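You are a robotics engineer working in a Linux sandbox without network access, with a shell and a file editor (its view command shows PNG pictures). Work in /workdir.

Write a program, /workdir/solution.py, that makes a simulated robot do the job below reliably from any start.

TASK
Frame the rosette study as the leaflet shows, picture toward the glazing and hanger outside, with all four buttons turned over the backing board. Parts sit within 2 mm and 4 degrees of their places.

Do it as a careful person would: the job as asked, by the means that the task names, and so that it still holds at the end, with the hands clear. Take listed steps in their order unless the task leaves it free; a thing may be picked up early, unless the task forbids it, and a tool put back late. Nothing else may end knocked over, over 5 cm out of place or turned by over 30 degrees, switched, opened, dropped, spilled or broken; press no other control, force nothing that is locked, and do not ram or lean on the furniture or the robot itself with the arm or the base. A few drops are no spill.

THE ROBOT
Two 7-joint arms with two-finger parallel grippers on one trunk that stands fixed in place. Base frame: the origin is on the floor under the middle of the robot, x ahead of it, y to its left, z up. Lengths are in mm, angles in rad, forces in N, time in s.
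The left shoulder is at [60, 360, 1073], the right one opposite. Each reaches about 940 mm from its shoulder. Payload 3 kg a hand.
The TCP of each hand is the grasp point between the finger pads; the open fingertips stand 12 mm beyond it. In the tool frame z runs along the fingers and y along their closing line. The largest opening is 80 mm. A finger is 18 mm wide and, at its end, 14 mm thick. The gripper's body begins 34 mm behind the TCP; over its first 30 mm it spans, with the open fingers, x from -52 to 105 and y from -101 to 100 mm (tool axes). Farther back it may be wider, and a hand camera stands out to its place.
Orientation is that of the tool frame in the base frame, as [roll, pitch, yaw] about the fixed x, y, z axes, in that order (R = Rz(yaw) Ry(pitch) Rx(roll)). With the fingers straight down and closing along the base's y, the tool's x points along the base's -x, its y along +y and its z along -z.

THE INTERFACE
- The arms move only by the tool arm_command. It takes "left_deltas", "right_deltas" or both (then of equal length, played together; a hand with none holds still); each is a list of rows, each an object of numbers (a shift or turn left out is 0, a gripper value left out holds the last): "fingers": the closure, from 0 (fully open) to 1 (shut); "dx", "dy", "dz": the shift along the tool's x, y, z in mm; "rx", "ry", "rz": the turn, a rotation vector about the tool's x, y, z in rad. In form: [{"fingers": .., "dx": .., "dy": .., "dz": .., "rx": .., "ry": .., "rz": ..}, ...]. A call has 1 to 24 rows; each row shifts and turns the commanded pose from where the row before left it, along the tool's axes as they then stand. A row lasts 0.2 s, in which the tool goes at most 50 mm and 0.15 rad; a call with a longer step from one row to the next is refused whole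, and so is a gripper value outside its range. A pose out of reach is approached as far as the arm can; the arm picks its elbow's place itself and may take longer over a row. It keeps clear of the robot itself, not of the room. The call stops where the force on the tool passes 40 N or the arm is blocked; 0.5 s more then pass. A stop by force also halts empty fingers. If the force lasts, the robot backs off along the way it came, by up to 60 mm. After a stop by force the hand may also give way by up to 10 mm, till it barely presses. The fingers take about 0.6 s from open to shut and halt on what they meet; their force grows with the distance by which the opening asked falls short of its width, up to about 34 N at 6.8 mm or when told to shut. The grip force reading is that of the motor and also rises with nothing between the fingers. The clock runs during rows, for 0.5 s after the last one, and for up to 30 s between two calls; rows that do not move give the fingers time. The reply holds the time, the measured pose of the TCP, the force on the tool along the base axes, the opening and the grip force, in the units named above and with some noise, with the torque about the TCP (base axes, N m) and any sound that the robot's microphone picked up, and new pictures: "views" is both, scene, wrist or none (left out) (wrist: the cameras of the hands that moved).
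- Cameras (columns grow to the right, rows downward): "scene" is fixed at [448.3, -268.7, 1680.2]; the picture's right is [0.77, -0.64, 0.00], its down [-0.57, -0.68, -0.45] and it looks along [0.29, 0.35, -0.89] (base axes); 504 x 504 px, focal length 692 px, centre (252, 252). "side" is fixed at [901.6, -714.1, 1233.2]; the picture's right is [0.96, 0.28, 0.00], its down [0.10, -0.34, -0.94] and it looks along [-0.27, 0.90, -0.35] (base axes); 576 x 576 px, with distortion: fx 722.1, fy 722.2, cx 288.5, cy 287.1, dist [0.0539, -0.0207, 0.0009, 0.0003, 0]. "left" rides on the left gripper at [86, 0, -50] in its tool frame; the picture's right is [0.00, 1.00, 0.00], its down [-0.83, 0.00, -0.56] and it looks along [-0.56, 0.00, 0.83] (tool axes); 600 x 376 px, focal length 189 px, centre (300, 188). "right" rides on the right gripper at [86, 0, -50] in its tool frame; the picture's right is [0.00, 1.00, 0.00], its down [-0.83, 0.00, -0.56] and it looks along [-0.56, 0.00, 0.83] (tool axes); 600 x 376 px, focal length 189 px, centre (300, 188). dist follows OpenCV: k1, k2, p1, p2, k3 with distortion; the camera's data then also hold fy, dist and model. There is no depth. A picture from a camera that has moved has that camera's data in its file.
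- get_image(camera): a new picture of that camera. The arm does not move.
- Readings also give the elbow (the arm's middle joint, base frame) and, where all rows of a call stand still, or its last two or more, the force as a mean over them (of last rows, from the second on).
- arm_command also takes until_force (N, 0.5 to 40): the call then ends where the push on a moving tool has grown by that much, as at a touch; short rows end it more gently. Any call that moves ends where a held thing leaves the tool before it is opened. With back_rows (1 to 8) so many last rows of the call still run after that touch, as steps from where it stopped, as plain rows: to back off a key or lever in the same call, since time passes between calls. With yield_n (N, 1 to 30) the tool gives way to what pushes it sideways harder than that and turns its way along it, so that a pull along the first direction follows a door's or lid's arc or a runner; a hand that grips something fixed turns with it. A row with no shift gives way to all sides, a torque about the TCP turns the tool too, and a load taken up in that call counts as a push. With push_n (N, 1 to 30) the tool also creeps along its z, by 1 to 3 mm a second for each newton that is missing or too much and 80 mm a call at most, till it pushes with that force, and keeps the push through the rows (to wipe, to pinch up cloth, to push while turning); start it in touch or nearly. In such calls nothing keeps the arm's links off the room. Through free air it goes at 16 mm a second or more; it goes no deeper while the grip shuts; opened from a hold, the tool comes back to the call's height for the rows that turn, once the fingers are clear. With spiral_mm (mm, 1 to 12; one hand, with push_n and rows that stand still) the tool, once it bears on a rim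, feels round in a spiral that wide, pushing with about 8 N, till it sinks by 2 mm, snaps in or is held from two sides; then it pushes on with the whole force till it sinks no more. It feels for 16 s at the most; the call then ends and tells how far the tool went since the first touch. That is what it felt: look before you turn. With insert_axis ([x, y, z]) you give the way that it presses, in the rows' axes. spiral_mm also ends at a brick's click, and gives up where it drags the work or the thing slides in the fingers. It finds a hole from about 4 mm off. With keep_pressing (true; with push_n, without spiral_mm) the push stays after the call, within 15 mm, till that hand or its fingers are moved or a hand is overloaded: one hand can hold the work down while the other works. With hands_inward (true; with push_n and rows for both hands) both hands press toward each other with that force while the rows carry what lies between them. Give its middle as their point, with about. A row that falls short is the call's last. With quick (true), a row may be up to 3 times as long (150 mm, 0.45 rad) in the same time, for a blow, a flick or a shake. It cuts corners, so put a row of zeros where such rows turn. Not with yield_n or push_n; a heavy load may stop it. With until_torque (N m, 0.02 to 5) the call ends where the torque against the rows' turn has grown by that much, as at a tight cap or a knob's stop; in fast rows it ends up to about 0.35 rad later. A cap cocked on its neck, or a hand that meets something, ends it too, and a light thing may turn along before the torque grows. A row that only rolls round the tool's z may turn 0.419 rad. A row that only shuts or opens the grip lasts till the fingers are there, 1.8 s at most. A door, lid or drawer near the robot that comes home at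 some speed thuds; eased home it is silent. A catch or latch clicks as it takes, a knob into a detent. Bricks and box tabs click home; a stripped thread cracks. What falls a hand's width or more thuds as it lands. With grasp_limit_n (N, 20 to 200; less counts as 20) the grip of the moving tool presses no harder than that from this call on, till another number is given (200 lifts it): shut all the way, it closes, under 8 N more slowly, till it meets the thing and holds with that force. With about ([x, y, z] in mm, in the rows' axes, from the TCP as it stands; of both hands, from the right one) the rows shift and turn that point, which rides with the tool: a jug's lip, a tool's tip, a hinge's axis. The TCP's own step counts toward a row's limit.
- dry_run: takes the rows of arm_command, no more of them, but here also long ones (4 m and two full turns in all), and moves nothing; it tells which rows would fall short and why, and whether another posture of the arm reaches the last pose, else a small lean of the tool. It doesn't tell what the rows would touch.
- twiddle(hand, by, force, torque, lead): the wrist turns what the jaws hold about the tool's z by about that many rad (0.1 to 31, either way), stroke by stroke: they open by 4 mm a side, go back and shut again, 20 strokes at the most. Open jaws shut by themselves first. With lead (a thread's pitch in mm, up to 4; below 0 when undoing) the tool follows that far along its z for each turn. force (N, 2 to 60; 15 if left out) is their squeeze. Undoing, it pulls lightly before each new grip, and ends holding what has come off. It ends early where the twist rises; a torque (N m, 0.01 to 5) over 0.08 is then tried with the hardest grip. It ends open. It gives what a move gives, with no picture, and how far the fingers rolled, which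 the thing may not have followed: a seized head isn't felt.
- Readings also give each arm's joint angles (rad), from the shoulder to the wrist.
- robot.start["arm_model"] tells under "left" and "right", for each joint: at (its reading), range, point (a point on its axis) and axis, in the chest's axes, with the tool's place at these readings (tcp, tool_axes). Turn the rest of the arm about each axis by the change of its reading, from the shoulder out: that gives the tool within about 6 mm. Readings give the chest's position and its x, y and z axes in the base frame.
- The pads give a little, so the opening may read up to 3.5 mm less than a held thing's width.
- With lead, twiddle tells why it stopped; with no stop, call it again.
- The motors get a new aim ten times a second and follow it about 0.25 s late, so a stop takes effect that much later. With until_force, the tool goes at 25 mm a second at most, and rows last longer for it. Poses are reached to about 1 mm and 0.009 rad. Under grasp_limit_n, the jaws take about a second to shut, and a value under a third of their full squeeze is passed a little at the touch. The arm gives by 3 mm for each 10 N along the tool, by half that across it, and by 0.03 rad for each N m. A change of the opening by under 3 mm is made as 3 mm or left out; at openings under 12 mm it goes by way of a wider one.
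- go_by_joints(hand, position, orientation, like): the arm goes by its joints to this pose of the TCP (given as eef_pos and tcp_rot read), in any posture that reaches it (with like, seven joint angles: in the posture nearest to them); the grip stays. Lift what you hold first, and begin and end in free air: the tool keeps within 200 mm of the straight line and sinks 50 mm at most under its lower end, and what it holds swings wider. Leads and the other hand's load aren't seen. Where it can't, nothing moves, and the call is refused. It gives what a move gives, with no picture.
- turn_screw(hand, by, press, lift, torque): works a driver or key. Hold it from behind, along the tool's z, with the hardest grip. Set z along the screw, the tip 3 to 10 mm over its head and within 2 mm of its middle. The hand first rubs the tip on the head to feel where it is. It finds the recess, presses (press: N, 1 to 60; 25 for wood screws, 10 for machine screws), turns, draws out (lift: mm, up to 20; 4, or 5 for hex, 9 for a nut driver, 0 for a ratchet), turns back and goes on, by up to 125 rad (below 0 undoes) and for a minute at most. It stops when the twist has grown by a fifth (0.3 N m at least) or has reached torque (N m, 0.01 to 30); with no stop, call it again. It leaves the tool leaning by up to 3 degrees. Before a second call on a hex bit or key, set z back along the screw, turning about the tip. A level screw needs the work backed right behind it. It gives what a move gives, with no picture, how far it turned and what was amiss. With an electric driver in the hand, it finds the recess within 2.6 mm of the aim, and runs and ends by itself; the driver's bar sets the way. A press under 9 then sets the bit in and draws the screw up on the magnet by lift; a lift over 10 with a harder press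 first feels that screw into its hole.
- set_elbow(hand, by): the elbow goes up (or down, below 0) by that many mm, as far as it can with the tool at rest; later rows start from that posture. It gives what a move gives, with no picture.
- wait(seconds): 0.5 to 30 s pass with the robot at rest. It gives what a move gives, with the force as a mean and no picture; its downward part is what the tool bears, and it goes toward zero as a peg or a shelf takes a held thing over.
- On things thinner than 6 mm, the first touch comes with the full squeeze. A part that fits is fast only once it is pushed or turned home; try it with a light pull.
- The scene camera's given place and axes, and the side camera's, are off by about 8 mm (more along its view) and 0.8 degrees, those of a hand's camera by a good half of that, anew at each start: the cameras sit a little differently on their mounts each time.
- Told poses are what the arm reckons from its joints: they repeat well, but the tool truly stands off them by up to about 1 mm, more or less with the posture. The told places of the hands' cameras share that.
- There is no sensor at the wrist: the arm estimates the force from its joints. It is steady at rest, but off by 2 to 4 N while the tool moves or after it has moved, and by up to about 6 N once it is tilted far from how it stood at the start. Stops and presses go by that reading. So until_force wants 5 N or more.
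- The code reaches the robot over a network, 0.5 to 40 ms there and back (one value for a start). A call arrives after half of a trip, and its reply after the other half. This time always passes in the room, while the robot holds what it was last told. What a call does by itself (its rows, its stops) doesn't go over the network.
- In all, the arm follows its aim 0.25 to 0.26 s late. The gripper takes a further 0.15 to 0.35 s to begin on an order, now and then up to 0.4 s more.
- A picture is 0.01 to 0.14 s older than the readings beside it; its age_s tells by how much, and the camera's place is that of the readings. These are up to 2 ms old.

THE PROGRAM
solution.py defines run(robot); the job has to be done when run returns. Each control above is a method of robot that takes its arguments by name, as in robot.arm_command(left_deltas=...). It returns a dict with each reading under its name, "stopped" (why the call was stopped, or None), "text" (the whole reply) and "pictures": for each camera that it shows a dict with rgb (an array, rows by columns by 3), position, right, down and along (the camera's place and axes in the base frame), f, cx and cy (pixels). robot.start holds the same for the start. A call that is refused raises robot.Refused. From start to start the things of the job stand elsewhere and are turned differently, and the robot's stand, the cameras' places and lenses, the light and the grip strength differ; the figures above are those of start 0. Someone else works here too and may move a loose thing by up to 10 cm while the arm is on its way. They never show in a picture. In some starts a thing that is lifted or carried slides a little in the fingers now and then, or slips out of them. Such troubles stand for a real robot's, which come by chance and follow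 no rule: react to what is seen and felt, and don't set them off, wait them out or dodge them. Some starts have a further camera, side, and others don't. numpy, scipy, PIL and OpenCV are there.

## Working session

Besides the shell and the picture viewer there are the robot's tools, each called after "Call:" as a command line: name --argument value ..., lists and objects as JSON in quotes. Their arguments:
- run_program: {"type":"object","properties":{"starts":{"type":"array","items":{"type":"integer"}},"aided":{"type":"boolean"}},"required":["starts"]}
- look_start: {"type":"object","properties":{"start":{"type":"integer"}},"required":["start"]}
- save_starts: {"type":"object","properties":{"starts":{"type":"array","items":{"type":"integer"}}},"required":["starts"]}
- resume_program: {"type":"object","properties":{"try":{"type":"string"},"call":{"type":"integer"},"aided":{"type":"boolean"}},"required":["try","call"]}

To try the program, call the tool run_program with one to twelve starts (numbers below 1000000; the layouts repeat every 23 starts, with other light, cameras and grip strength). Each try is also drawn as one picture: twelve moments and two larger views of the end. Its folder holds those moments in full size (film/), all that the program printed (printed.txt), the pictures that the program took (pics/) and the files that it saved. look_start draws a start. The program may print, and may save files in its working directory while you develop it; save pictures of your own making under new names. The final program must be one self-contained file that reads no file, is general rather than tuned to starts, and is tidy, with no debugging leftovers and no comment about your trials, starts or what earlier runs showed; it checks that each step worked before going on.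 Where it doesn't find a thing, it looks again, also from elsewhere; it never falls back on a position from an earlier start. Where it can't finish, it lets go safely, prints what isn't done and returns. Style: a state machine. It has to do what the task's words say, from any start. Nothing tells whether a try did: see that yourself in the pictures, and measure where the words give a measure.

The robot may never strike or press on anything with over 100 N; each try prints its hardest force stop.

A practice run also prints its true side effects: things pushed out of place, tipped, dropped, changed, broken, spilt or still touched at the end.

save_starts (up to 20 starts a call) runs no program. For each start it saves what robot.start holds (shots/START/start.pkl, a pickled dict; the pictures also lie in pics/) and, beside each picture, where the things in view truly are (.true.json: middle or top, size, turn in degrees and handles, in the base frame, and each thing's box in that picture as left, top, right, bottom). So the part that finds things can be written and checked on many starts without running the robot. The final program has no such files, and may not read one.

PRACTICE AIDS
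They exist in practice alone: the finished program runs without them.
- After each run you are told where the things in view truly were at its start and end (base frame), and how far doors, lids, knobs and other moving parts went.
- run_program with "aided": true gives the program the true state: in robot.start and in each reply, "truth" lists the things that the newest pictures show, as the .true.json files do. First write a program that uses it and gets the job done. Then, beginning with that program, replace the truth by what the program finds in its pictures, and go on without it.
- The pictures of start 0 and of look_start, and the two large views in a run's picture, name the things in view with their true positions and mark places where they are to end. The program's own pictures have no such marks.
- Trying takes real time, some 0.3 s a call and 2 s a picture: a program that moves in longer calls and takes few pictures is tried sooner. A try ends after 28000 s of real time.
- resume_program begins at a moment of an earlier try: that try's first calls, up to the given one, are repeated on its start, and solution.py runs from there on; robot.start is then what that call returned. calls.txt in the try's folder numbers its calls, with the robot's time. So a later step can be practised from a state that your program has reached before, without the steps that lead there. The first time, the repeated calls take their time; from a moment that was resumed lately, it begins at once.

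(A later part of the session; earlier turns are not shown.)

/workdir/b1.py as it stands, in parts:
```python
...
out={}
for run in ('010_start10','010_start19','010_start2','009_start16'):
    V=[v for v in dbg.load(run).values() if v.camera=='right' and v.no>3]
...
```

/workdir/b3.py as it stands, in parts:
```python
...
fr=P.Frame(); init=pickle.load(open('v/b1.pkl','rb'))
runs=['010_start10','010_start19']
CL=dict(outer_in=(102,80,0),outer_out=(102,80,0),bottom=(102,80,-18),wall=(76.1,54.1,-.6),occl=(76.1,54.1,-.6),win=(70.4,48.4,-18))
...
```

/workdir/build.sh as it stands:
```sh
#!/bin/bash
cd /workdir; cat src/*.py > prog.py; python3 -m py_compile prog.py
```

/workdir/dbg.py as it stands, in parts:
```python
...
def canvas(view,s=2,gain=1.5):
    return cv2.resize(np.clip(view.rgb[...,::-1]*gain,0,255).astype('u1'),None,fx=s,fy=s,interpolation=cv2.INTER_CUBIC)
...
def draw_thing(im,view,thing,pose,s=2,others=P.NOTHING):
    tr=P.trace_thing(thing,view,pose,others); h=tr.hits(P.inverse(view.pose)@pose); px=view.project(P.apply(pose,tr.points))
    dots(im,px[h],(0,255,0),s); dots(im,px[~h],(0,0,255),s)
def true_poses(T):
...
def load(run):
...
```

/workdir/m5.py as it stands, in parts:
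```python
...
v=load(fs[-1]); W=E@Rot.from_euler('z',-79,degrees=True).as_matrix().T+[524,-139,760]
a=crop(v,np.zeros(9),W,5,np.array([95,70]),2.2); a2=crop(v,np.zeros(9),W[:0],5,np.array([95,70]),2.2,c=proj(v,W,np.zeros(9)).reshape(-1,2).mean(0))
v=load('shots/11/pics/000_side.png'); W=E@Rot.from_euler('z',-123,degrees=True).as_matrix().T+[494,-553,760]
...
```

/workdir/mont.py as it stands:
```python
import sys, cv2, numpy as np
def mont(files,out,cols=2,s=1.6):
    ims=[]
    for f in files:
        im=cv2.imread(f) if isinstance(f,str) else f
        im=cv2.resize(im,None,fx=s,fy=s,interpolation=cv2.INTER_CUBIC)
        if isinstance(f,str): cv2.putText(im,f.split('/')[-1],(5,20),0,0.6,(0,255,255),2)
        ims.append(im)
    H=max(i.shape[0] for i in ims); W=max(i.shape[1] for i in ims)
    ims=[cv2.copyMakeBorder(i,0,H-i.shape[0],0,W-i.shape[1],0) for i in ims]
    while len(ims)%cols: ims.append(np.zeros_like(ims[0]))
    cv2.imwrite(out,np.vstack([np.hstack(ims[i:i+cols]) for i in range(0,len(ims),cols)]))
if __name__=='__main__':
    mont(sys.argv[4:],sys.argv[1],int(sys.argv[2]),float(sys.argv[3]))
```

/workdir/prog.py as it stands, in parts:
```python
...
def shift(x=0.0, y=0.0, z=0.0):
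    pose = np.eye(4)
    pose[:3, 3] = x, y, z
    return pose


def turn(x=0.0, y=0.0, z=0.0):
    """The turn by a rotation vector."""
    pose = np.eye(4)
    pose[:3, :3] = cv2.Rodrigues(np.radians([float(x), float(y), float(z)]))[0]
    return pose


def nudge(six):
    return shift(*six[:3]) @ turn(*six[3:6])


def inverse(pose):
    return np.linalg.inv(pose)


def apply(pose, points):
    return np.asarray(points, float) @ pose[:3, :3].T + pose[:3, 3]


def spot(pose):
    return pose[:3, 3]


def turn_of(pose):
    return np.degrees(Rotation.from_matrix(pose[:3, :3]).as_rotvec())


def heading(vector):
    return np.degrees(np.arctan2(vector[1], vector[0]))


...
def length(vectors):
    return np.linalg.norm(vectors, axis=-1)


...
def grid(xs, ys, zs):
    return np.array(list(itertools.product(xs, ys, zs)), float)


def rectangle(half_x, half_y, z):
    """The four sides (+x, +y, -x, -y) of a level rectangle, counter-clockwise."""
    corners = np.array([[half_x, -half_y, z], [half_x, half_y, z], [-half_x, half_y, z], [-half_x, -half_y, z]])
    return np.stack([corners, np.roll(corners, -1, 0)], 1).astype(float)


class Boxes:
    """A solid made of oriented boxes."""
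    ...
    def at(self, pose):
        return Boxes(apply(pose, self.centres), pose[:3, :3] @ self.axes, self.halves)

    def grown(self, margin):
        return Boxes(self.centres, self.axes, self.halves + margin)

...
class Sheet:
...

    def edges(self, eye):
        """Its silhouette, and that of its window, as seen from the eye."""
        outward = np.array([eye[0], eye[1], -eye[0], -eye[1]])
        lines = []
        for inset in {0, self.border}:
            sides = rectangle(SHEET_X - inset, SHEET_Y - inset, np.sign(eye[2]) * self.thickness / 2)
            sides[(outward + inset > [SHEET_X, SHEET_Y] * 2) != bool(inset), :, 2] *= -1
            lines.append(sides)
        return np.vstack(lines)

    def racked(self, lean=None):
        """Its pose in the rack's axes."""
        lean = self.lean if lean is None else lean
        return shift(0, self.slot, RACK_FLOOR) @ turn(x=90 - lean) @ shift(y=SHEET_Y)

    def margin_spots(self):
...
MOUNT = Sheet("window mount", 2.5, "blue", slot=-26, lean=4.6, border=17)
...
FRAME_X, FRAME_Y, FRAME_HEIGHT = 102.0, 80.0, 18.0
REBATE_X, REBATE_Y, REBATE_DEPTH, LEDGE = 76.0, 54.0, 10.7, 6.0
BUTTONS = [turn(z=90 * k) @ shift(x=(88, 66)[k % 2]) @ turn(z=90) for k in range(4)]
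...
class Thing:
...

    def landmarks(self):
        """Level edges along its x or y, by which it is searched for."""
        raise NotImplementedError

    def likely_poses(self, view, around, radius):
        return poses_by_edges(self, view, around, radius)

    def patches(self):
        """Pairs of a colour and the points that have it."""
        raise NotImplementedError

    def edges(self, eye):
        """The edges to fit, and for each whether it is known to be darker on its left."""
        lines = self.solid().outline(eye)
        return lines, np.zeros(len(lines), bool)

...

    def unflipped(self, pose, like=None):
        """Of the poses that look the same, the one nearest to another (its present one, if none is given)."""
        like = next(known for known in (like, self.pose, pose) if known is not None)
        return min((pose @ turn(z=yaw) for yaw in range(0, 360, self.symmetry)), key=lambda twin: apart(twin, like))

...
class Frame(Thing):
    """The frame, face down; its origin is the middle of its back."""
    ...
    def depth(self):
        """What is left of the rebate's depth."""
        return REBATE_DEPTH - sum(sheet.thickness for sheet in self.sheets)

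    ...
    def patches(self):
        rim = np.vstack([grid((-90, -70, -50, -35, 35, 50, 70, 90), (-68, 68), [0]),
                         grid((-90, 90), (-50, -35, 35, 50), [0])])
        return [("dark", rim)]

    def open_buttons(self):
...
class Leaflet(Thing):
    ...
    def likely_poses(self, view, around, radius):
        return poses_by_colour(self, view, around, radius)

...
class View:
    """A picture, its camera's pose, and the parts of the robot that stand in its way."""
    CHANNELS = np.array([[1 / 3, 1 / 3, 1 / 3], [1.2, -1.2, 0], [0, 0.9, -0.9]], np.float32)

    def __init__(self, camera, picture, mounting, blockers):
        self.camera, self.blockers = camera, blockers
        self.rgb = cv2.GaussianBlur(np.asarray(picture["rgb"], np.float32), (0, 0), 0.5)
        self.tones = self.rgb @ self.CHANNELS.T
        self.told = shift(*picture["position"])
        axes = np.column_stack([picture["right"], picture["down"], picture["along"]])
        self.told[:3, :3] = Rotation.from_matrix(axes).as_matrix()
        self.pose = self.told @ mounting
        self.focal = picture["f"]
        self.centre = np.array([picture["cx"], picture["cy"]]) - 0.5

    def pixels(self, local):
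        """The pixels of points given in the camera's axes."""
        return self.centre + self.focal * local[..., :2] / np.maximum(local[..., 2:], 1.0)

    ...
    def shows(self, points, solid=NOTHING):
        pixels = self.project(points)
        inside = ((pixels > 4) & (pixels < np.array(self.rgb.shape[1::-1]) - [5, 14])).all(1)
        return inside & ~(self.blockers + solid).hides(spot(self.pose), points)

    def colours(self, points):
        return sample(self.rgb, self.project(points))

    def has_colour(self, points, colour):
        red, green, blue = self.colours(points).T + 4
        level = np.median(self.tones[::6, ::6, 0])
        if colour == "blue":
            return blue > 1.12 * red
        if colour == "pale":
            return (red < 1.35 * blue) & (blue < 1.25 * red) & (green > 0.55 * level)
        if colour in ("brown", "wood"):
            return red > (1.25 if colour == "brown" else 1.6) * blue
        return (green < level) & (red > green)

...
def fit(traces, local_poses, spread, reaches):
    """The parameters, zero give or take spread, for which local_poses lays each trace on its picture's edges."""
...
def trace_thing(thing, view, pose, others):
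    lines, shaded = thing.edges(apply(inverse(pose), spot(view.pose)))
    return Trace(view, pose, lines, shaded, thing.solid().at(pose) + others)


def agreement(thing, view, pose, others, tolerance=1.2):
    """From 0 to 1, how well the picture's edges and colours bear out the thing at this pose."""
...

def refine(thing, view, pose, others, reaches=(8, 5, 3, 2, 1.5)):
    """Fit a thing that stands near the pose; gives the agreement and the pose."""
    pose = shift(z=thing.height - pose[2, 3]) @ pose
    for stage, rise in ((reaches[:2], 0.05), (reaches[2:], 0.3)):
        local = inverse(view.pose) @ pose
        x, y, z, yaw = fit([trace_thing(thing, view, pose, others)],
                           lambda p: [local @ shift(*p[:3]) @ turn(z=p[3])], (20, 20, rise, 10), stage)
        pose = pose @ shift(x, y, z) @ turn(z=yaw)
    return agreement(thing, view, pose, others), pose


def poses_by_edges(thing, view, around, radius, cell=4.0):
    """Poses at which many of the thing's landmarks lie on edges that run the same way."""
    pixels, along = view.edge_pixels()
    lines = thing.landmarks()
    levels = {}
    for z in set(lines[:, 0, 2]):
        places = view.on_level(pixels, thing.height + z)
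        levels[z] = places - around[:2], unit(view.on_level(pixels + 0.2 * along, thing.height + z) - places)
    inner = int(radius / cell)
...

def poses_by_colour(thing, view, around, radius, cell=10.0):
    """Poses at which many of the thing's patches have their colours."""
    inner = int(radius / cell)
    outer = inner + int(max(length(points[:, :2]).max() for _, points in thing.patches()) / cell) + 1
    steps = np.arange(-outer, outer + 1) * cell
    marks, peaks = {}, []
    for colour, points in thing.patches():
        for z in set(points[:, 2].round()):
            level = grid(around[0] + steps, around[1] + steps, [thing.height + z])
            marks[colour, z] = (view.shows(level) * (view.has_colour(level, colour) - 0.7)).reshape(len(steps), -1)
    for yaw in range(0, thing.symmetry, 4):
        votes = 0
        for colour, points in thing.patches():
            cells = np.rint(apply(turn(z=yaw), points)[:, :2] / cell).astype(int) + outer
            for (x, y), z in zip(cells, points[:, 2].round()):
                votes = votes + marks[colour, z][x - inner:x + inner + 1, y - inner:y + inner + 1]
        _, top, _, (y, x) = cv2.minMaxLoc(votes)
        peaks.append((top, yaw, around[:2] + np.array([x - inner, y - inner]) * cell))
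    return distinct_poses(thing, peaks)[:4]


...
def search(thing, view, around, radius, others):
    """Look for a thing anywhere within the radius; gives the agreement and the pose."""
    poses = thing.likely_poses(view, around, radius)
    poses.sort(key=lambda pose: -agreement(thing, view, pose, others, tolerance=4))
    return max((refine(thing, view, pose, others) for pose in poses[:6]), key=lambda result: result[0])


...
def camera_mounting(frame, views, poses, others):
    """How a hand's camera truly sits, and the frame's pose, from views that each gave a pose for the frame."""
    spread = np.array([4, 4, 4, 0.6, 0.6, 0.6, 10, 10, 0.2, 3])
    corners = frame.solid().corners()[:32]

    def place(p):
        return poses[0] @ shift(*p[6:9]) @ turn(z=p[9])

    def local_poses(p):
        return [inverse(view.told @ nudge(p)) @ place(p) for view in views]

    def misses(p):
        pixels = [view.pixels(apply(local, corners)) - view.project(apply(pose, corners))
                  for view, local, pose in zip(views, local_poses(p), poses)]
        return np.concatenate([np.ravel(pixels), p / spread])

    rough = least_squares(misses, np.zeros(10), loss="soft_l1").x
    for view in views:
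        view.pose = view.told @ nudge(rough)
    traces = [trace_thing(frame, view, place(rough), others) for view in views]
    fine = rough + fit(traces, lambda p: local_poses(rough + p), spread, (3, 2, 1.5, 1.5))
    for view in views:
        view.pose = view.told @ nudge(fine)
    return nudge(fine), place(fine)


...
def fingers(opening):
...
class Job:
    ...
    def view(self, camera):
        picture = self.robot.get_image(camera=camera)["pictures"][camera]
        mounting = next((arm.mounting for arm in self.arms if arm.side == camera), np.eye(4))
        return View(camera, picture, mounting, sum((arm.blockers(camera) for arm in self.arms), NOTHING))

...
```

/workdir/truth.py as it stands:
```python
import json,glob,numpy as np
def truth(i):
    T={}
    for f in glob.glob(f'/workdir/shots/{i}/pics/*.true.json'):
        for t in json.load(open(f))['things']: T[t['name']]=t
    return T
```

View /workdir/v/a.png

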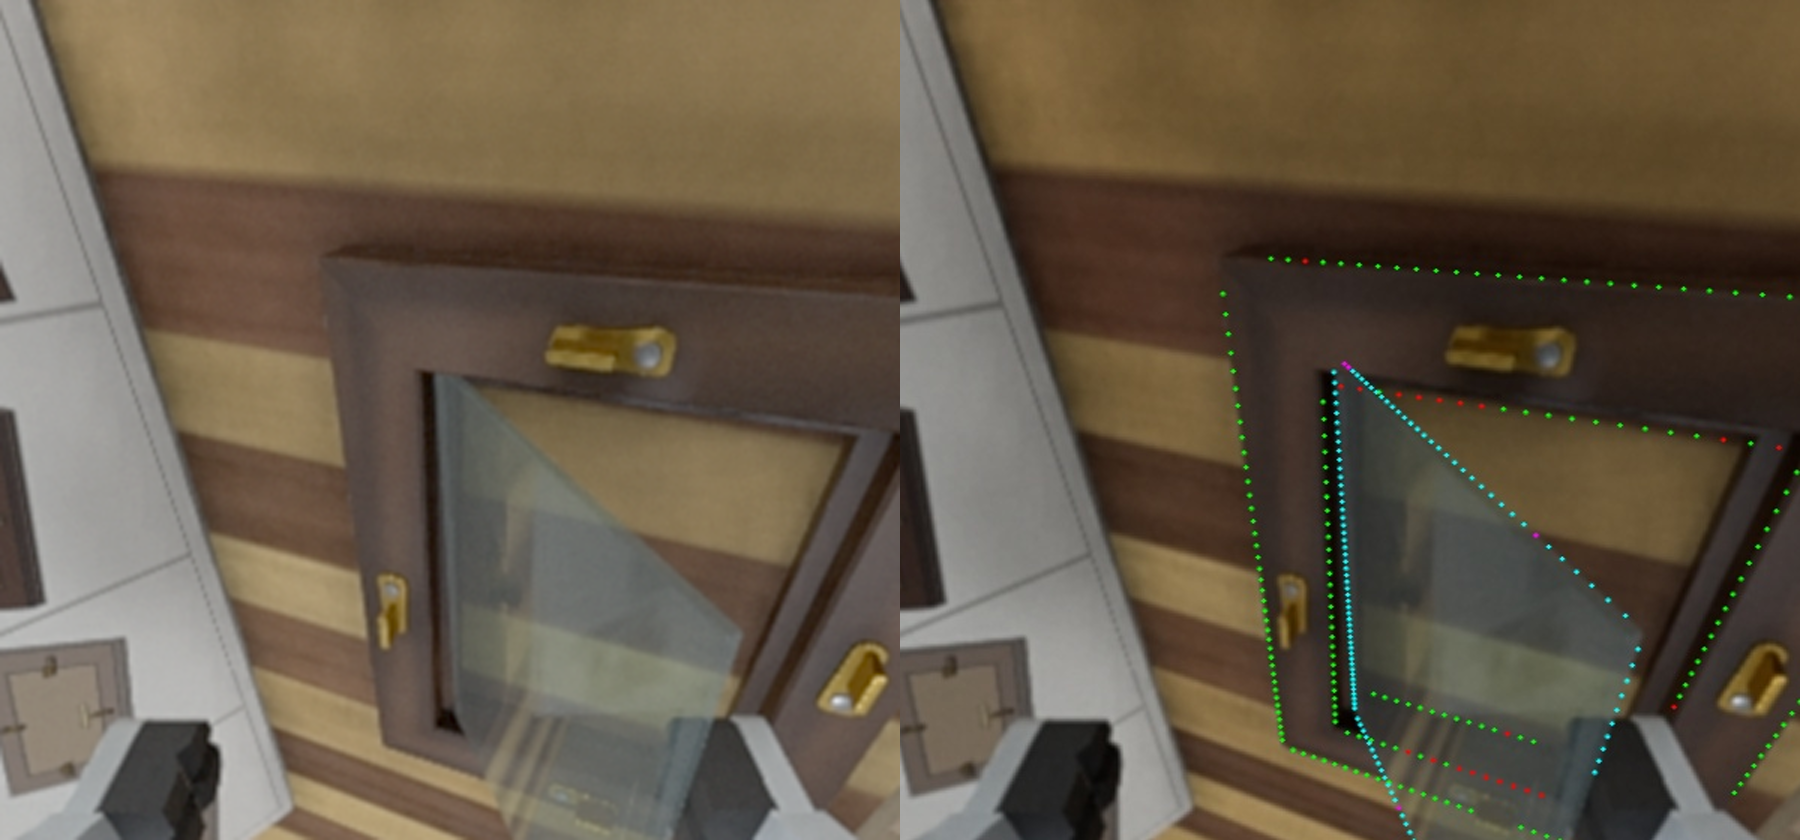

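```bash
cd /workdir && python3 -c "
import dbg
V=dbg.load('009_start16')
for k,t in V[73].d['truth'].items(): print(t)
"; cat t1.py; cat ex.py; ls runs/00[3-8]*/ | head -80
```

```text
{'name': 'front turn button', 'centre': [442.0, 150.0, 782.0], 'moves': 'turns', 'axis': [0.0, 0.0, 1.0], 'pivot': [442.0, 160.0, 778.0], 'now': 0.0, 'shut_open': [0.0, 90.0]}
{'name': 'framing leaflet', 'centre': [762.0, 191.0, 893.0], 'size': [420.0, 193.0, 265.0], 'yaw': -88.0, 'tilt': 0, 'foot_top_z': [760.0, 1025.0]}
{'name': 'framing rack', 'centre': [555.0, -133.0, 797.0], 'size': [130.0, 164.0, 75.0], 'yaw': -79.0, 'tilt': 0, 'foot_top_z': [760.0, 835.0]}
{'name': 'backing board', 'centre': [604.0, -124.0, 821.0], 'size': [150.0, 106.0, 5.0], 'yaw': -79.0, 'tilt': 93, 'foot_top_z': [768.0, 874.0]}
{'name': 'right turn button', 'centre': [521.0, 75.0, 782.0], 'moves': 'turns', 'axis': [0.0, 0.0, 1.0], 'pivot': [511.0, 75.0, 778.0], 'now': 0.0, 'shut_open': [0.0, 90.0]}
{'name': 'window mount', 'centre': [534.0, -138.0, 821.0], 'size': [150.0, 106.0, 3.0], 'yaw': -79.0, 'tilt': 95, 'foot_top_z': [768.0, 874.0]}
{'name': 'rosette study', 'centre': [567.0, -131.0, 821.0], 'size': [150.0, 106.0, 2.0], 'yaw': -79.0, 'tilt': 93, 'foot_top_z': [768.0, 874.0]}
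{'name': 'picture frame', 'centre': [508.0, 163.0, 769.0], 'size': [204.0, 160.0, 18.0], 'yaw': -88.0, 'tilt': 0, 'foot_top_z': [760.0, 778.0]}
{'name': 'left turn button', 'centre': [494.0, 250.0, 782.0], 'moves': 'turns', 'axis': [0.0, 0.0, 1.0], 'pivot': [504.0, 250.0, 778.0], 'now': 0.0, 'shut_open': [0.0, 90.0]}
{'name': 'brush drawer', 'centre': [596.0, 240.0, 648.0], 'handles': [[408.0, 240.0, 665.0]], 'moves': 'slides', 'axis': [-1.0, 0.0, 0.0], 'now': 0.0, 'shut_open': [0.0, 300.0]}
{'name': 'flower painting', 'centre': [843.0, -120.0, 761.0], 'corners': [[920.0, -200.0, 762.0], [914.0, -35.0, 762.0], [764.0, -38.0, 762.0], [775.0, -207.0, 763.0]], 'top_z': 763.0, 'own_corners': [[764.0, -38.0, 762.0], [775.0, -207.0, 763.0], [920.0, -200.0, 762.0], [914.0, -35.0, 762.0]], 'lies_open': 1.0}
{'name': 'back turn button', 'centre': [573.0, 175.0, 782.0], 'moves': 'turns', 'axis': [0.0, 0.0, 1.0], 'pivot': [573.0, 165.0, 778.0], 'now': 0.0, 'shut_open': [0.0, 90.0]}
{'name': 'glazing pane', 'centre': [523.0, 161.0, 808.0], 'size': [150.0, 106.0, 2.0], 'yaw': -86.0, 'tilt': 49, 'foot_top_z': [767.0, 849.0]}
import pickle,time,sys
from dbg import *
from truth import truth
np.set_printoptions(precision=0,suppress=True,linewidth=170)
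ims=[]
for i in map(int,sys.argv[1:]):
    s=pickle.load(open(f'shots/{i}/start.pkl','rb')); TP=true_poses({**truth((i+23)%46 if (i+23)%46<40 else i),**truth(i)})
    sc=P.View('scene',s['pictures']['scene'],np.eye(4),P.NOTHING); hint=sc.on_level(sc.centre[None],760)[0]
    line=f'{i:2} '; t0=time.time()
    for cam in('scene','left','right'):
        bl=P.NOTHING
        for h in('left','right'):
            T=P.shift(*s[h+'_eef_pos'])@P.turn(y=180); bl=bl+(P.fingers(80).grown(2)+(P.HAND if h!=cam else P.PALM)).at(T)
        v=P.View(cam,s['pictures'][cam],np.eye(4),bl); im=canvas(v,1.3)
        for th in(P.Frame(),P.Rack(),P.Leaflet()):
            a,pose=P.search(th,v,hint,450,P.NOTHING); draw_thing(im,v,th,pose,1.3)
            e=err(pose,TP[th.name],th.symmetry) if th.name in TP else np.full(4,np.nan)
            line+=f' {th.name[-5:-2]} {a:.2f} {np.hypot(*e[:2]):3.0f} {e[3]:4.0f}'
        line+=' |'; ims.append(im)
    print(line,f'{time.time()-t0:.0f}s')
import mont; mont.mont(ims[:6],'v/a.jpg',3,.85)
import numpy as np, pickle, os, time
from scipy.spatial.transform import Rotation as Rot
np.set_printoptions(precision=2,suppress=True,linewidth=170)
def pose(r,h): return np.array(r[h+'_eef_pos'],float), Rot.from_euler('xyz',r[h+'_tcp_rot']).as_matrix()
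def Rz(a): return Rot.from_euler('z',a,degrees=True).as_matrix()
def Ry(a): return Rot.from_euler('y',a,degrees=True).as_matrix()
def Rx(a): return Rot.from_euler('x',a,degrees=True).as_matrix()
DOWN=np.diag([-1.,1,-1])
class Bot:
    def __init__(s,robot):
        s.r=robot; s.last=robot.start; s.cmd={h:pose(s.last,h) for h in('left','right')}; s.log=[]; s.T={}; s.tr(s.last)
    def tr(s,r):
        for t in r.get('truth',[]): s.T[t['name']]=t
    def rows(s,h,way,v=40,w=.14):
        p0,R0=s.cmd[h]; rows=[]
        for p,R,*f in way:
            p=np.array(p,float); rv=Rot.from_matrix(R0.T@R).as_rotvec()
            n=int(max(np.linalg.norm(p-p0)/v,np.linalg.norm(rv)/w))+1
            for i in range(n):
                d=(R0@Rot.from_rotvec(rv*i/n).as_matrix()).T@(p-p0)/n
                rows.append(dict(zip(['dx','dy','dz','rx','ry','rz'],map(float,[*d,*(rv/n)]))))
                if f: rows[-1]['fingers']=1-f[0]/80
            p0,R0=p,R
        s.cmd[h]=(p0,R0)
        return rows
    def path(s,h,way,v=40,w=.14,still=0,**k):
        rows=s.rows(h,way,v,w)+[{}]*still
        for i in range(0,len(rows),24):
            s.last=s.r.arm_command(**{h+'_deltas':rows[i:i+24]},**k)
            ex=[l for l in s.last['text'].split('\n') if not l.startswith(('time','left_','right_','chest','left j','right j'))]
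            if ex: print('NOTE',ex,[k for k in s.last if not k.startswith(('left_','right_'))])
            if s.last['stopped']:
                print('STOP',s.last['stopped']); s.cmd[h]=pose(s.last,h); break
        return s.last
    def move(s,h,p,R,**k): return s.path(h,[(p,R)],**k)
    def grip(s,h,w,n=1,**k):
        s.last=s.r.arm_command(**{h+'_deltas':[{'fingers':1-w/80}]*n},**k); return s.last
    def err(s,h,tag=''):
        p,R=pose(s.last,h); pc,Rc=s.cmd[h]
        ex=[l for l in s.last['text'].split('\n') if not l.startswith(('time','left_','right_','chest','left j','right j'))]
        print(tag,'t',s.last['time'],'dp',p-pc,'dr',np.degrees(Rot.from_matrix(R@Rc.T).as_rotvec()),'F',s.last[h+'_contact_force'],'open',s.last[h+'_opening'],s.last[h+'_finger_force'],ex)
    def snap(s,c):
        r=s.r.get_image(camera=c); s.tr(r); s.log.append((c,{k:v for k,v in s.last.items() if k!='pictures'},r)); return r
    def save(s): pickle.dump(s.log,open('log.pkl','wb'))
runs/003_start16/:
calls.txt
film
film.png
log.pkl
pics
printed.txt
solution.py

runs/004_start16/:
calls.txt
film
film.png
log.pkl
pics
printed.txt
solution.py

runs/004_start39/:
calls.txt
film
film.png
log.pkl
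pics
printed.txt
solution.py

runs/005_start16/:
calls.txt
film
film.png
log.pkl
out.txt
pics
printed.txt
solution.py

runs/006_start16/:
calls.txt
film
film.png
log.pkl
out.txt
pics
printed.txt
solution.py

runs/007_start39/:
calls.txt
film
film.png
log.pkl
out.txt
pics
printed.txt
solution.py

runs/008_start39/:
calls.txt
film
film.png
log.pkl
out.txt
pics
printed.txt
solution.py
```

```bash
cd /workdir && cat > ed.py <<'EOF'
def sub(path,old,new,count=1):
    path='/workdir/src/'+next(f for f in __import__('os').listdir('/workdir/src') if f.startswith(path)) if len(path)==1 else path
    s=open(path).read()
    assert s.count(old)>=1,('missing',path,old[:60])
    assert count!=1 or s.count(old)==1,('many',path,old[:60])
    open(path,'w').write(s.replace(old,new))
def between(path,start,end,new):
    """replace from start (inclusive) up to end (exclusive)"""
    path='/workdir/src/'+next(f for f in __import__('os').listdir('/workdir/src') if f.startswith(path)) if len(path)==1 else path
    s=open(path).read(); assert s.count(start)==1,(s.count(start),start)
    i=s.index(start); j=s.index(end,i+1) if end else len(s)
    open(path,'w').write(s[:i]+new+s[j:])
EOF
python3 - <<'EOF'
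from ed import *
between('b','''    def edges(self, eye):
        outward = np.array([eye[0], eye[1], -eye[0], -eye[1]])
        slope''','    def patches(self):\n        rim','''    def edges(self, eye):
        outward = np.array([eye[0], eye[1], -eye[0], -eye[1]])
        slope = (outward - [REBATE_X, REBATE_Y] * 2) / eye[2]
        flanks = outward > [FRAME_X, FRAME_Y] * 2
        rims = rectangle(FRAME_X - 0.2, FRAME_Y - 0.2, 0)
        walls = rectangle(REBATE_X + 0.1, REBATE_Y + 0.1, -0.8)
        shaded = np.vstack([walls[slope * self.depth() < -1.0], rims[flanks, ::-1],
                            rectangle(FRAME_X - 0.2, FRAME_Y - 0.2, -FRAME_HEIGHT)[flanks]])
        plain = [rims[~flanks], walls[slope * self.depth() > 1.0]]
        if MOUNT not in self.sheets:
            plain.append(rectangle(REBATE_X - LEDGE + 0.5, REBATE_Y - LEDGE + 0.5, -FRAME_HEIGHT)[slope < -0.1])
        lines = np.vstack([shaded] + plain)
        return lines, np.arange(len(lines)) < len(shaded)

''')
sub('b','''    def unflipped(self''','''    def levelled(self, pose):
        return shift(*spot(pose)[:2], self.height) @ turn(z=heading(pose[:, 0]))

    def unflipped(self''')
sub('c','''    """A picture, its camera's pose, and the parts of the robot that stand in its way."""''','''    """A picture, its camera's pose with the doubt in it, and the parts of the robot that stand in its way."""''')
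sub('c','''        self.pose = self.told @ mounting
''','''        self.pose, self.doubt = (self.told, 1.0) if mounting is None else (self.told @ mounting, 0.02)
''')
between('c','def refine(','def poses_by_edges','''def refine(thing, view, pose, others):
    """Fit a thing that stands near the pose; gives the agreement and the pose in which it appears."""
    pose = thing.levelled(pose)
    spread = (20, 20, *view.doubt * np.array([4, 0.3, 0.3]), 10)
    for reaches in ((8, 5), (3, 2, 1.5)):
        local = inverse(view.pose) @ pose
        pose = pose @ nudge(fit([trace_thing(thing, view, pose, others)], lambda p: [local @ nudge(p)], spread, reaches))
    return agreement(thing, view, pose, others), pose


''')
sub('c','spread = np.array([4, 4, 4, 0.6, 0.6, 0.6, 10, 10, 0.2, 3])','spread = np.array([5, 5, 8, 0.6, 0.6, 0.6, 10, 10, 3])')
sub('c','return poses[0] @ shift(*p[6:9]) @ turn(z=p[9])','return frame.levelled(poses[0]) @ shift(*p[6:8]) @ turn(z=p[8])')
sub('c','np.zeros(10)','np.zeros(9)')
sub('c','''        view.pose = view.told @ nudge(fine)
''','''        view.mount(nudge(fine))
''')
sub('c','''        view.pose = view.told @ nudge(rough)
''','''        view.mount(nudge(rough))
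''')
sub('c','''        self.pose, self.doubt = (self.told, 1.0) if mounting is None else (self.told @ mounting, 0.02)
''','')
sub('c','''
    def pixels(self, local):''','''        self.mount(mounting)

    def mount(self, mounting):
        """The mounting tells how the camera truly sits; it is None where that isn't known."""
        self.pose, self.doubt = (self.told, 1.0) if mounting is None else (self.told @ mounting, 0.02)

    def pixels(self, local):''')
EOF
./build.sh; cat > b4.py <<'EOF'
import numpy as np, cv2, pickle, sys
import prog as P, dbg, mont
np.set_printoptions(precision=2,suppress=True,linewidth=190)
fr=P.Frame()
V=[v for v in dbg.load('009_start16').values() if v.camera=='right' and v.no>3]
tp=dbg.true_poses(V[0].d['truth'])['picture frame']
for v in V: v.mount(None)
m,pl=P.camera_mounting(fr,V[:4],[P.refine(fr,v,tp,P.NOTHING)[1] for v in V[:4]],P.NOTHING); print(P.spot(m),P.turn_of(m),P.spot(pl))
for v in V:
    v.mount(m); s,p=P.refine(fr,v,pl@P.shift(-3,2),P.NOTHING)
    print(v.no,'%.2f'%s,P.spot(P.inverse(pl)@p),P.turn_of(P.inverse(pl)@p),v.d['truth'].get('picture frame',{}).get('centre'))
ims=[]
for run in ('010_start19','010_start2','010_start10'):
  for v in [v for v in dbg.load(run).values() if v.camera=='right' and v.no>3]:
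    v.mount(None); tp=dbg.true_poses(v.d['truth'])['picture frame']
    s,p=P.search(fr,v,P.spot(tp)+[15,15,0],130,P.NOTHING)
    pts=P.apply(p,fr.patches()[0][1]); d=v.has_colour(pts[v.shows(pts)],'dark').mean()
    if s<.85: print(run,v.no,'%.2f dark %.2f'%(s,d),dbg.err(p,tp,180)); im=dbg.canvas(v); dbg.draw_thing(im,v,fr,p); ims.append(im)
mont.mont(ims[:6],'v/a.jpg',2,.7)
EOF
python3 b4.py
```

```text
[ 0.97 -5.87 -1.39] [-0.24  0.38 -0.16] [506.55 161.99 778.  ]
9 0.93 [ 0.08 -0.13  0.09] [ 0.   -0.   -0.14] [507.0, 163.0, 769.0]
12 0.96 [-0.29  0.14 -0.09] [-0. -0. -0.] [507.0, 163.0, 769.0]
15 0.95 [ 0.14 -0.06 -0.09] [ 0.   -0.    0.06] [507.0, 163.0, 769.0]
18 0.79 [-0.09  0.18  0.04] [-0.   -0.   -0.18] [507.0, 163.0, 769.0]
22 0.46 [-3.08 -1.86  0.03] [ 0.   0.  -0.3] [507.0, 163.0, 769.0]
30 0.83 [ 0.13 -0.21  0.05] [0.   0.   0.04] [507.0, 163.0, 769.0]
39 0.86 [0.88 0.21 0.01] [-0.    0.    0.24] [507.0, 163.0, 769.0]
43 0.85 [ 0.83  0.48 -0.03] [-0.    0.    0.21] [507.0, 163.0, 769.0]
49 0.86 [0.86 0.41 0.  ] [-0.    0.    0.26] [507.0, 163.0, 769.0]
53 0.85 [0.71 0.29 0.04] [-0.    0.    0.31] [507.0, 163.0, 769.0]
61 0.86 [0.91 0.55 0.03] [-0.    0.    0.32] [507.0, 163.0, 769.0]
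65 0.83 [0.78 0.43 0.07] [-0.    0.    0.28] [507.0, 163.0, 769.0]
73 0.87 [1.27 0.32 0.03] [-0.   -0.    0.28] [508.0, 163.0, 769.0]
77 0.85 [1.27 0.63 0.02] [-0.    0.    0.16] [508.0, 162.0, 769.0]
84 0.85 [-1.5   0.77  0.07] [0.   0.   0.79] [508.0, 165.0, 769.0]
88 0.79 [-1.56  0.99  0.05] [-0.    0.    0.74] [508.0, 165.0, 769.0]
010_start19 15 0.81 dark 0.75 [-1.06 -0.35 -1.9   0.34]
010_start19 18 0.62 dark 0.83 [-23.45  -2.08  -0.98   0.33]
010_start19 21 0.59 dark 0.83 [  11.3  -114.53   -2.15    6.89]
010_start19 27 0.80 dark 0.89 [-1.73 -0.56 -0.92  1.4 ]
010_start19 207 0.62 dark 1.00 [-8.79  1.25 -2.48  0.51]
010_start19 210 0.84 dark 1.00 [-2.34  1.57 -2.15  0.32]
010_start19 229 0.77 dark 0.96 [-26.84   1.45  -0.3    0.34]
010_start19 286 0.81 dark 0.73 [ 0.7   2.96 -1.57  0.37]
010_start19 295 0.80 dark 1.00 [ 7.25  3.98 -1.24  0.5 ]
010_start10 18 0.76 dark 0.79 [-1.5   0.46 -1.9   0.46]
010_start10 21 0.76 dark 0.83 [-0.85  0.99 -1.45 -0.16]
010_start10 27 0.74 dark 1.00 [ 0.62 -3.82 -1.95  0.09]
010_start10 39 0.84 dark 1.00 [-3.14  0.41 -1.17  0.33]
010_start10 48 0.82 dark 0.96 [-2.28 -0.55 -1.57  0.01]
010_start10 54 0.74 dark 0.71 [-1.03 -0.96 -1.54  0.17]
010_start10 57 0.84 dark 1.00 [-0.02 -0.13 -1.32  0.53]
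010_start10 60 0.82 dark 0.79 [-1.98 -0.66 -1.39  0.08]
010_start10 72 0.77 dark 0.71 [-1.06 -1.55 -1.91  0.14]
```

View /workdir/v/a.jpg

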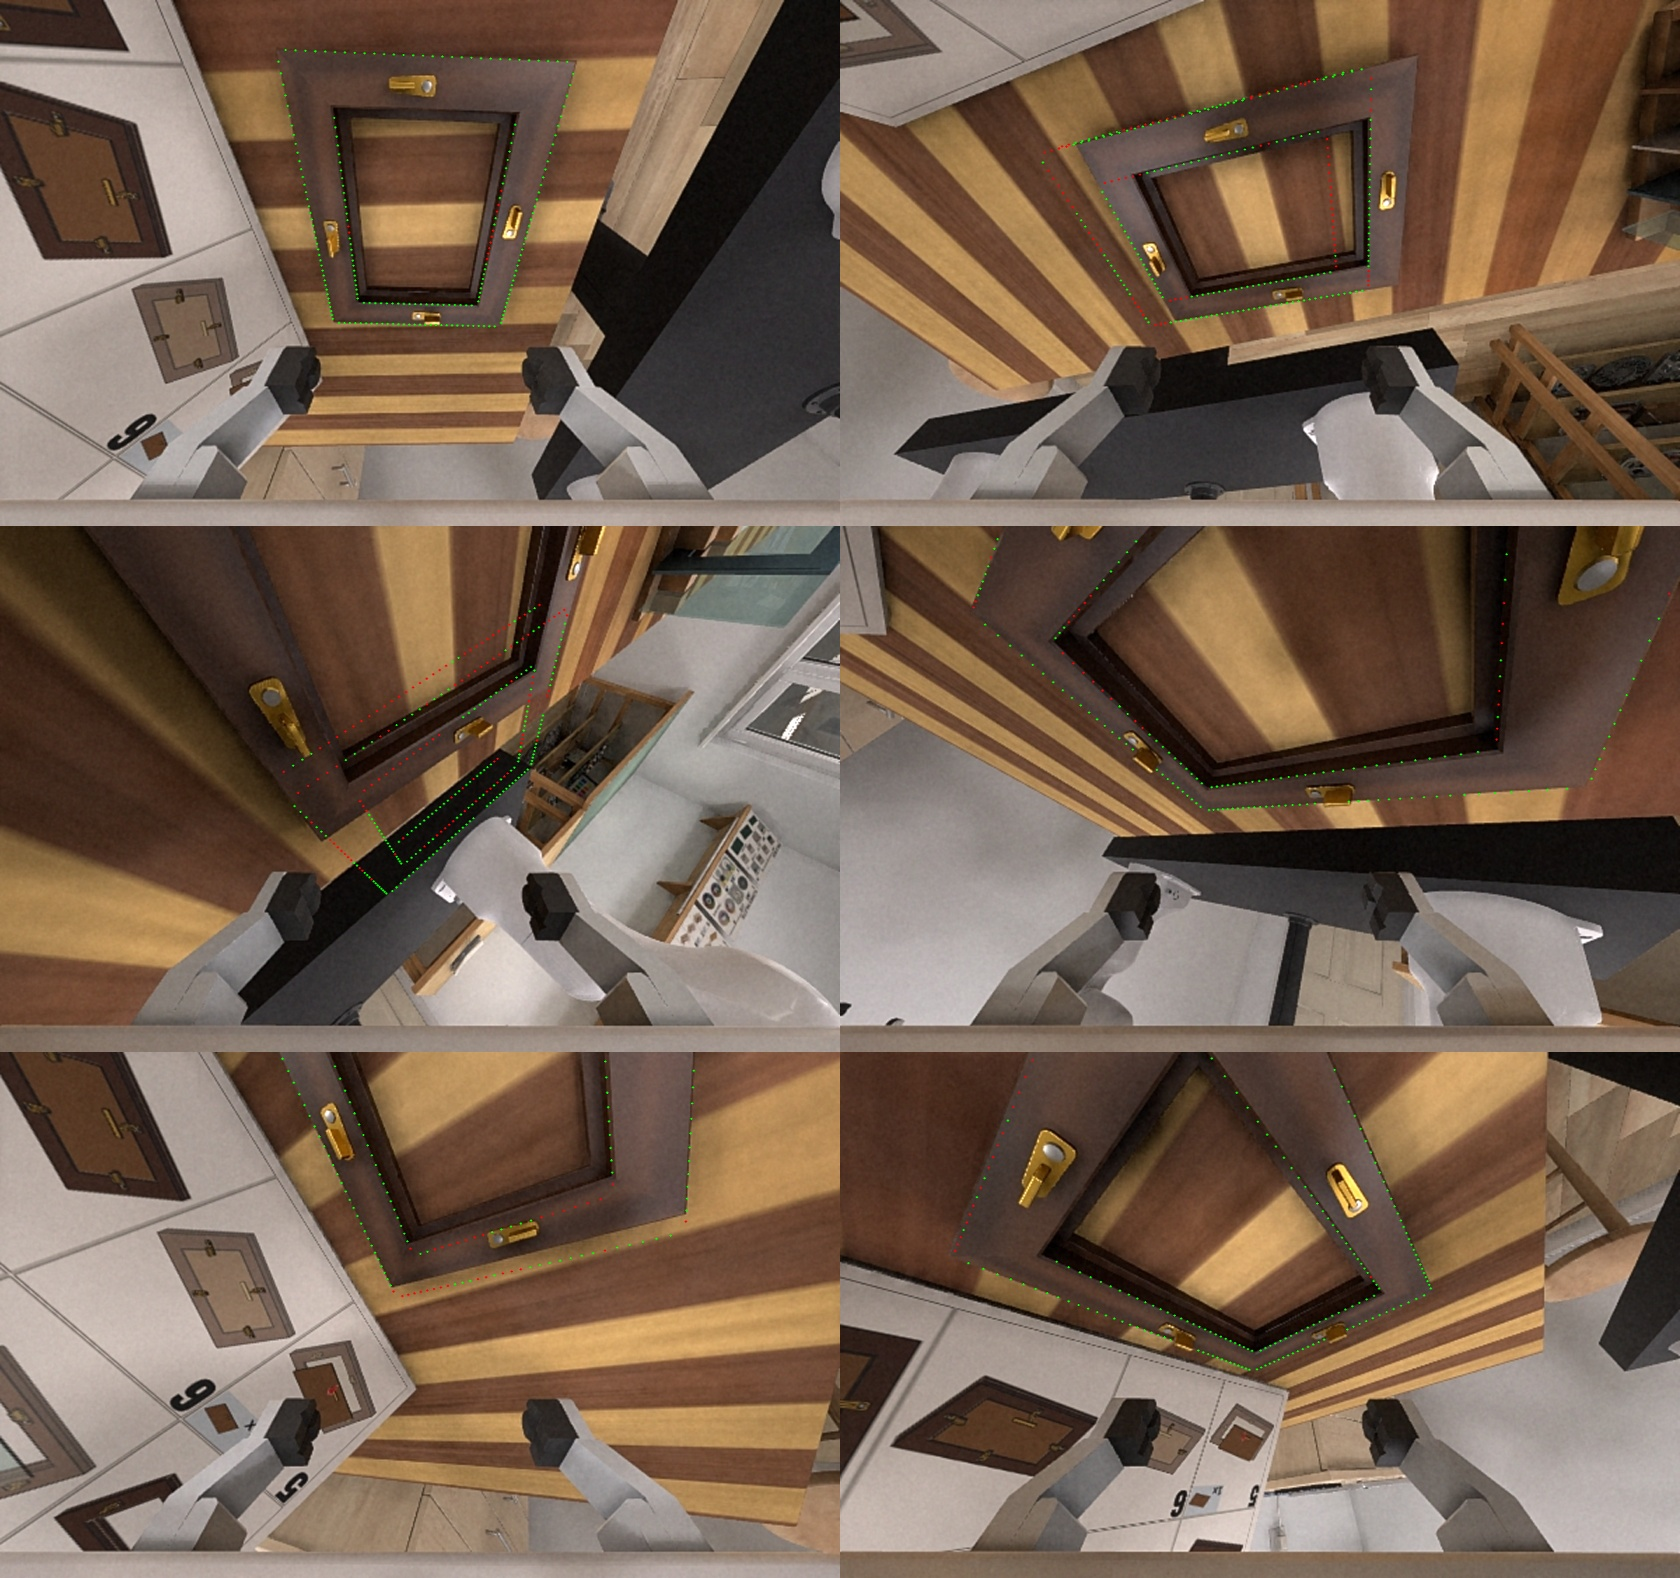

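```bash
cd /workdir && cat > mkset.py <<'EOF'
"""collect hand views with a good frame pose -> v/set.pkl"""
import numpy as np, pickle
import prog as P, dbg
from truth import truth
fr=P.Frame(); S=[]
def best(v,tp,r): return max((P.refine(fr,v,tp@P.shift(x,y),P.NOTHING) for x in(-r,0,r) for y in(-r,0,r)),key=lambda q:q[0]-(P.length(dbg.err(q[1],tp,180)[:2])>3*r))
for run in ('010_start19','010_start2','010_start10','009_start16'):
  for v in [v for v in dbg.load(run).values() if v.camera=='right' and v.no>3][:(4 if run[2]=='9' else 99)]:
    v.mount(None); tp=dbg.true_poses(v.d['truth'])['picture frame']; s,p=best(v,tp,6 if run.endswith('2') else 2)
    S.append((f'{run}#{v.no}',dict(rgb=v.d['rgb'],position=v.told[:3,3],right=v.told[:3,0],down=v.told[:3,1],along=v.told[:3,2],f=v.focal,cx=v.centre[0]+.5,cy=v.centre[1]+.5),vars(v.blockers),p))
for i in range(40):
    s=pickle.load(open(f'shots/{i}/start.pkl','rb')); tp=dbg.true_poses({**truth((i+23)%46 if (i+23)%46<40 else i),**truth(i)}).get('picture frame')
    if tp is None: continue
    for cam in('scene','left','right'):
        bl=P.NOTHING
        for h in('left','right'):
            T=P.shift(*s[h+'_eef_pos'])@P.turn(y=180); bl=bl+(P.fingers(80).grown(2)+(P.HAND if h!=cam else P.PALM)).at(T)
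        v=P.View(cam,s['pictures'][cam],None,bl)
        if v.shows(P.apply(tp,fr.patches()[0][1])).mean()<.6: continue
        a,p=max(best(v,tp,8),P.search(fr,v,P.spot(tp),25,P.NOTHING),key=lambda q:q[0])
        if a>.55: S.append((f'{i}{cam}',s['pictures'][cam],vars(bl),p))
pickle.dump(S,open('v/set.pkl','wb')); print(len(S))
EOF
python3 mkset.py; cat > b6.py <<'EOF'
import numpy as np, pickle
import prog as P
np.set_printoptions(precision=2,suppress=True,linewidth=190)
fr=P.Frame(); S=pickle.load(open('v/set.pkl','rb'))
sets=dict(rim=fr.patches()[0][1],brass=np.vstack([P.apply(b,P.grid((9,13,17),[0],[3])) for b in P.BUTTONS]),table=P.grid(range(-50,51,10),(-30,0,30),[-18]))
for grp in('#','scene','t'):
  for n,pts in sets.items():
    R=[]
    for name,pic,bl,p in S:
        if (grp=='t' and('#' in name or 'scene' in name)) or grp not in name: continue
        v=P.View('x',pic,None,P.Boxes(**bl)); q=P.apply(p,pts); c=v.colours(q[v.shows(q)])+4; lv=np.median(v.tones[::6,::6,0])
        R.append(np.c_[c[:,1]/c[:,2],c[:,0]/c[:,1],c[:,1]/lv,c[:,1]**2/c[:,0]/c[:,2]])
    R=np.vstack(R); print(grp,n,*[f'\n    {l} {np.percentile(R[:,k],[1,5,25,50,75,95,99])}' for k,l in enumerate(('g/b','r/g','g/lv','gg/rb'))])
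EOF
python3 b6.py
```

```text
165
# rim 
    g/b [1.03 1.05 1.09 1.14 1.2  1.26 1.31] 
    r/g [1.1  1.15 1.21 1.27 1.34 1.4  1.44] 
    g/lv [0.5  0.56 0.67 0.76 0.88 1.05 1.14] 
    gg/rb [0.83 0.85 0.88 0.9  0.92 0.96 0.98]
# brass 
    g/b [ 2.    2.32  3.99  5.39  6.57  9.04 10.55] 
    r/g [1.23 1.29 1.49 1.6  1.68 1.86 2.07] 
    g/lv [0.27 0.38 0.52 0.63 0.83 1.42 1.64] 
    gg/rb [1.53 1.76 2.55 3.31 4.02 5.39 6.62]
# table 
    g/b [1.27 1.31 1.37 1.46 1.54 1.59 1.63] 
    r/g [1.18 1.22 1.26 1.37 1.47 1.52 1.55] 
    g/lv [0.53 0.59 0.71 0.93 1.43 1.78 1.96] 
    gg/rb [0.86 0.89 0.94 1.01 1.23 1.27 1.29]
scene rim 
    g/b [1.06 1.09 1.14 1.18 1.22 1.27 1.32] 
    r/g [1.18 1.21 1.27 1.3  1.35 1.41 1.45] 
    g/lv [0.39 0.45 0.52 0.57 0.63 0.74 0.79] 
    gg/rb [0.79 0.84 0.88 0.9  0.93 0.96 1.01]
scene brass 
    g/b [ 1.78  1.96  2.34  2.84  4.25  7.62 10.98] 
    r/g [1.23 1.25 1.31 1.38 1.48 1.7  1.9 ] 
    g/lv [0.34 0.44 0.68 0.84 1.   1.24 1.45] 
    gg/rb [1.36 1.5  1.77 2.08 2.76 4.87 6.93]
scene table 
    g/b [1.28 1.32 1.39 1.48 1.55 1.62 1.69] 
    r/g [1.17 1.2  1.26 1.37 1.47 1.55 1.62] 
    g/lv [0.41 0.47 0.58 0.74 1.1  1.4  1.54] 
    gg/rb [0.87 0.89 0.95 1.06 1.23 1.28 1.31]
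t rim 
    g/b [1.01 1.04 1.11 1.16 1.21 1.27 1.32] 
    r/g [1.11 1.15 1.22 1.29 1.33 1.39 1.43] 
    g/lv [0.42 0.45 0.52 0.58 0.64 0.77 0.87] 
    gg/rb [0.83 0.85 0.89 0.91 0.93 0.97 1.02]
t brass 
    g/b [ 1.8   2.1   2.6   3.64  4.83  7.66 10.87] 
    r/g [1.23 1.26 1.36 1.47 1.56 1.72 1.91] 
    g/lv [0.23 0.35 0.47 0.6  0.81 1.21 1.61] 
    gg/rb [1.38 1.59 1.91 2.44 3.17 4.69 6.63]
t table 
    g/b [1.26 1.31 1.38 1.47 1.55 1.61 1.66] 
    r/g [1.19 1.22 1.26 1.38 1.46 1.53 1.59] 
    g/lv [0.42 0.45 0.55 0.66 1.05 1.22 1.32] 
    gg/rb [0.85 0.89 0.95 1.06 1.22 1.27 1.31]
```

```bash
cd /workdir && python3 - <<'EOF'
from ed import *
between('b','''    def landmarks(self):
        """Level''','    def patches(self):\n        """Pairs','''    def likely_poses(self, view, around, radius):
        raise NotImplementedError

''')
between('b','''    def landmarks(self):
        return np.vstack([rectangle(FRAME_X''','    def edges(self, eye):\n        outward = np.array([eye[0], eye[1], -eye[0], -eye[1]])\n        slope','''    def likely_poses(self, view, around, radius):
        return poses_by_colour(self, view, around, radius, cell=3.0)

''')
sub('b','''        return [("dark", rim)]
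''','''        return [("dark", rim), ("brass", np.vstack([self.button_spots(*button) for button in enumerate(self.turned)]))]

    def button_spots(self, index, angle):
        return apply(BUTTONS[index] @ turn(z=angle), grid((7, 12, 17), (-1.5, 1.5), [2.5]))
''')
sub('b','''    def landmarks(self):
        tops''','''    def likely_poses(self, view, around, radius):
        return poses_by_edges(self, view, around, radius, cell=4.0)

    def landmarks(self):
        """Level edges along its x or y."""
        tops''')
sub('b','return poses_by_colour(self, view, around, radius)','return poses_by_colour(self, view, around, radius, cell=10.0)')
sub('c','radius, cell=4.0)','radius, cell)'); sub('c','radius, cell=10.0)','radius, cell)')
sub('c','''        return (green < level) & (red > green)''','''        if colour == "brass":
            return green > 1.85 * blue
        return (green < 1.3 * level) & (green < 1.33 * blue) & (red > 1.05 * green)''')
sub('a','return np.array(list(itertools.product(xs, ys, zs)), float)','return np.stack(np.meshgrid(xs, ys, zs, indexing="ij"), -1).reshape(-1, 3).astype(float)')
EOF
./build.sh; cat > b7.py <<'EOF'
import numpy as np, pickle,time
import prog as P, dbg, mont
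np.set_printoptions(precision=1,suppress=True,linewidth=190)
fr=P.Frame(); S=pickle.load(open('v/set.pkl','rb')); ims=[]; t0=time.time(); A=[]
for name,pic,bl,p in S:
    v=P.View('x',pic,None,P.Boxes(**bl))
    s,q=P.search(fr,v,P.spot(p)+[16,14,0],130 if '#' in name else 450,P.NOTHING); e=dbg.err(q,p,180); A.append(s)
    if s<.7 or P.length(e)>3: print(name,'%.2f (true %.2f)'%(s,P.agreement(fr,v,p,P.NOTHING)),e); im=dbg.canvas(v); dbg.draw_thing(im,v,fr,q); ims.append(im)
print((time.time()-t0)/len(S),np.percentile(A,[5,25,50])*100); mont.mont(ims[:6],'v/a.jpg',2,.6)
EOF
python3 b7.py
```

```text
010_start19#286 0.86 (true 0.94) [-0.1  3.2 -0.4  0.4]Traceback (most recent call last):
  File "/workdir/b7.py", line 7, in <module>
    s,q=P.search(fr,v,P.spot(p)+[16,14,0],130 if '#' in name else 450,P.NOTHING); e=dbg.err(q,p,180); A.append(s)
        ~~~~~~~~^^^^^^^^^^^^^^^^^^^^^^^^^^^^^^^^^^^^^^^^^^^^^^^^^^^^^^^^^^^^^^^^
  File "/workdir/prog.py", line 629, in search
    poses = thing.likely_poses(view, around, radius)
  File "/workdir/prog.py", line 287, in likely_poses
    return poses_by_colour(self, view, around, radius, cell=3.0)
  File "/workdir/prog.py", line 606, in poses_by_colour
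    marks[colour, z] = (view.shows(level) * (view.has_colour(level, colour) - 0.7)).reshape(len(steps), -1)
                                             ~~~~~~~~~~~~~~~^^^^^^^^^^^^^^^
  File "/workdir/prog.py", line 424, in has_colour
    red, green, blue = self.colours(points).T + 4
                       ~~~~~~~~~~~~^^^^^^^^
  File "/workdir/prog.py", line 421, in colours
    return sample(self.rgb, self.project(points))
  File "/workdir/prog.py", line 464, in sample
    values = cv2.remap(image, flat, None, cv2.INTER_CUBIC, borderMode=cv2.BORDER_REPLICATE)
cv2.error: OpenCV(4.12.0) /io/opencv/modules/imgproc/src/imgwarp.cpp:1713: error: (-215:Assertion failed) dst.cols < SHRT_MAX && dst.rows < SHRT_MAX && src.cols < SHRT_MAX && src.rows < SHRT_MAX in function 'remap'
```

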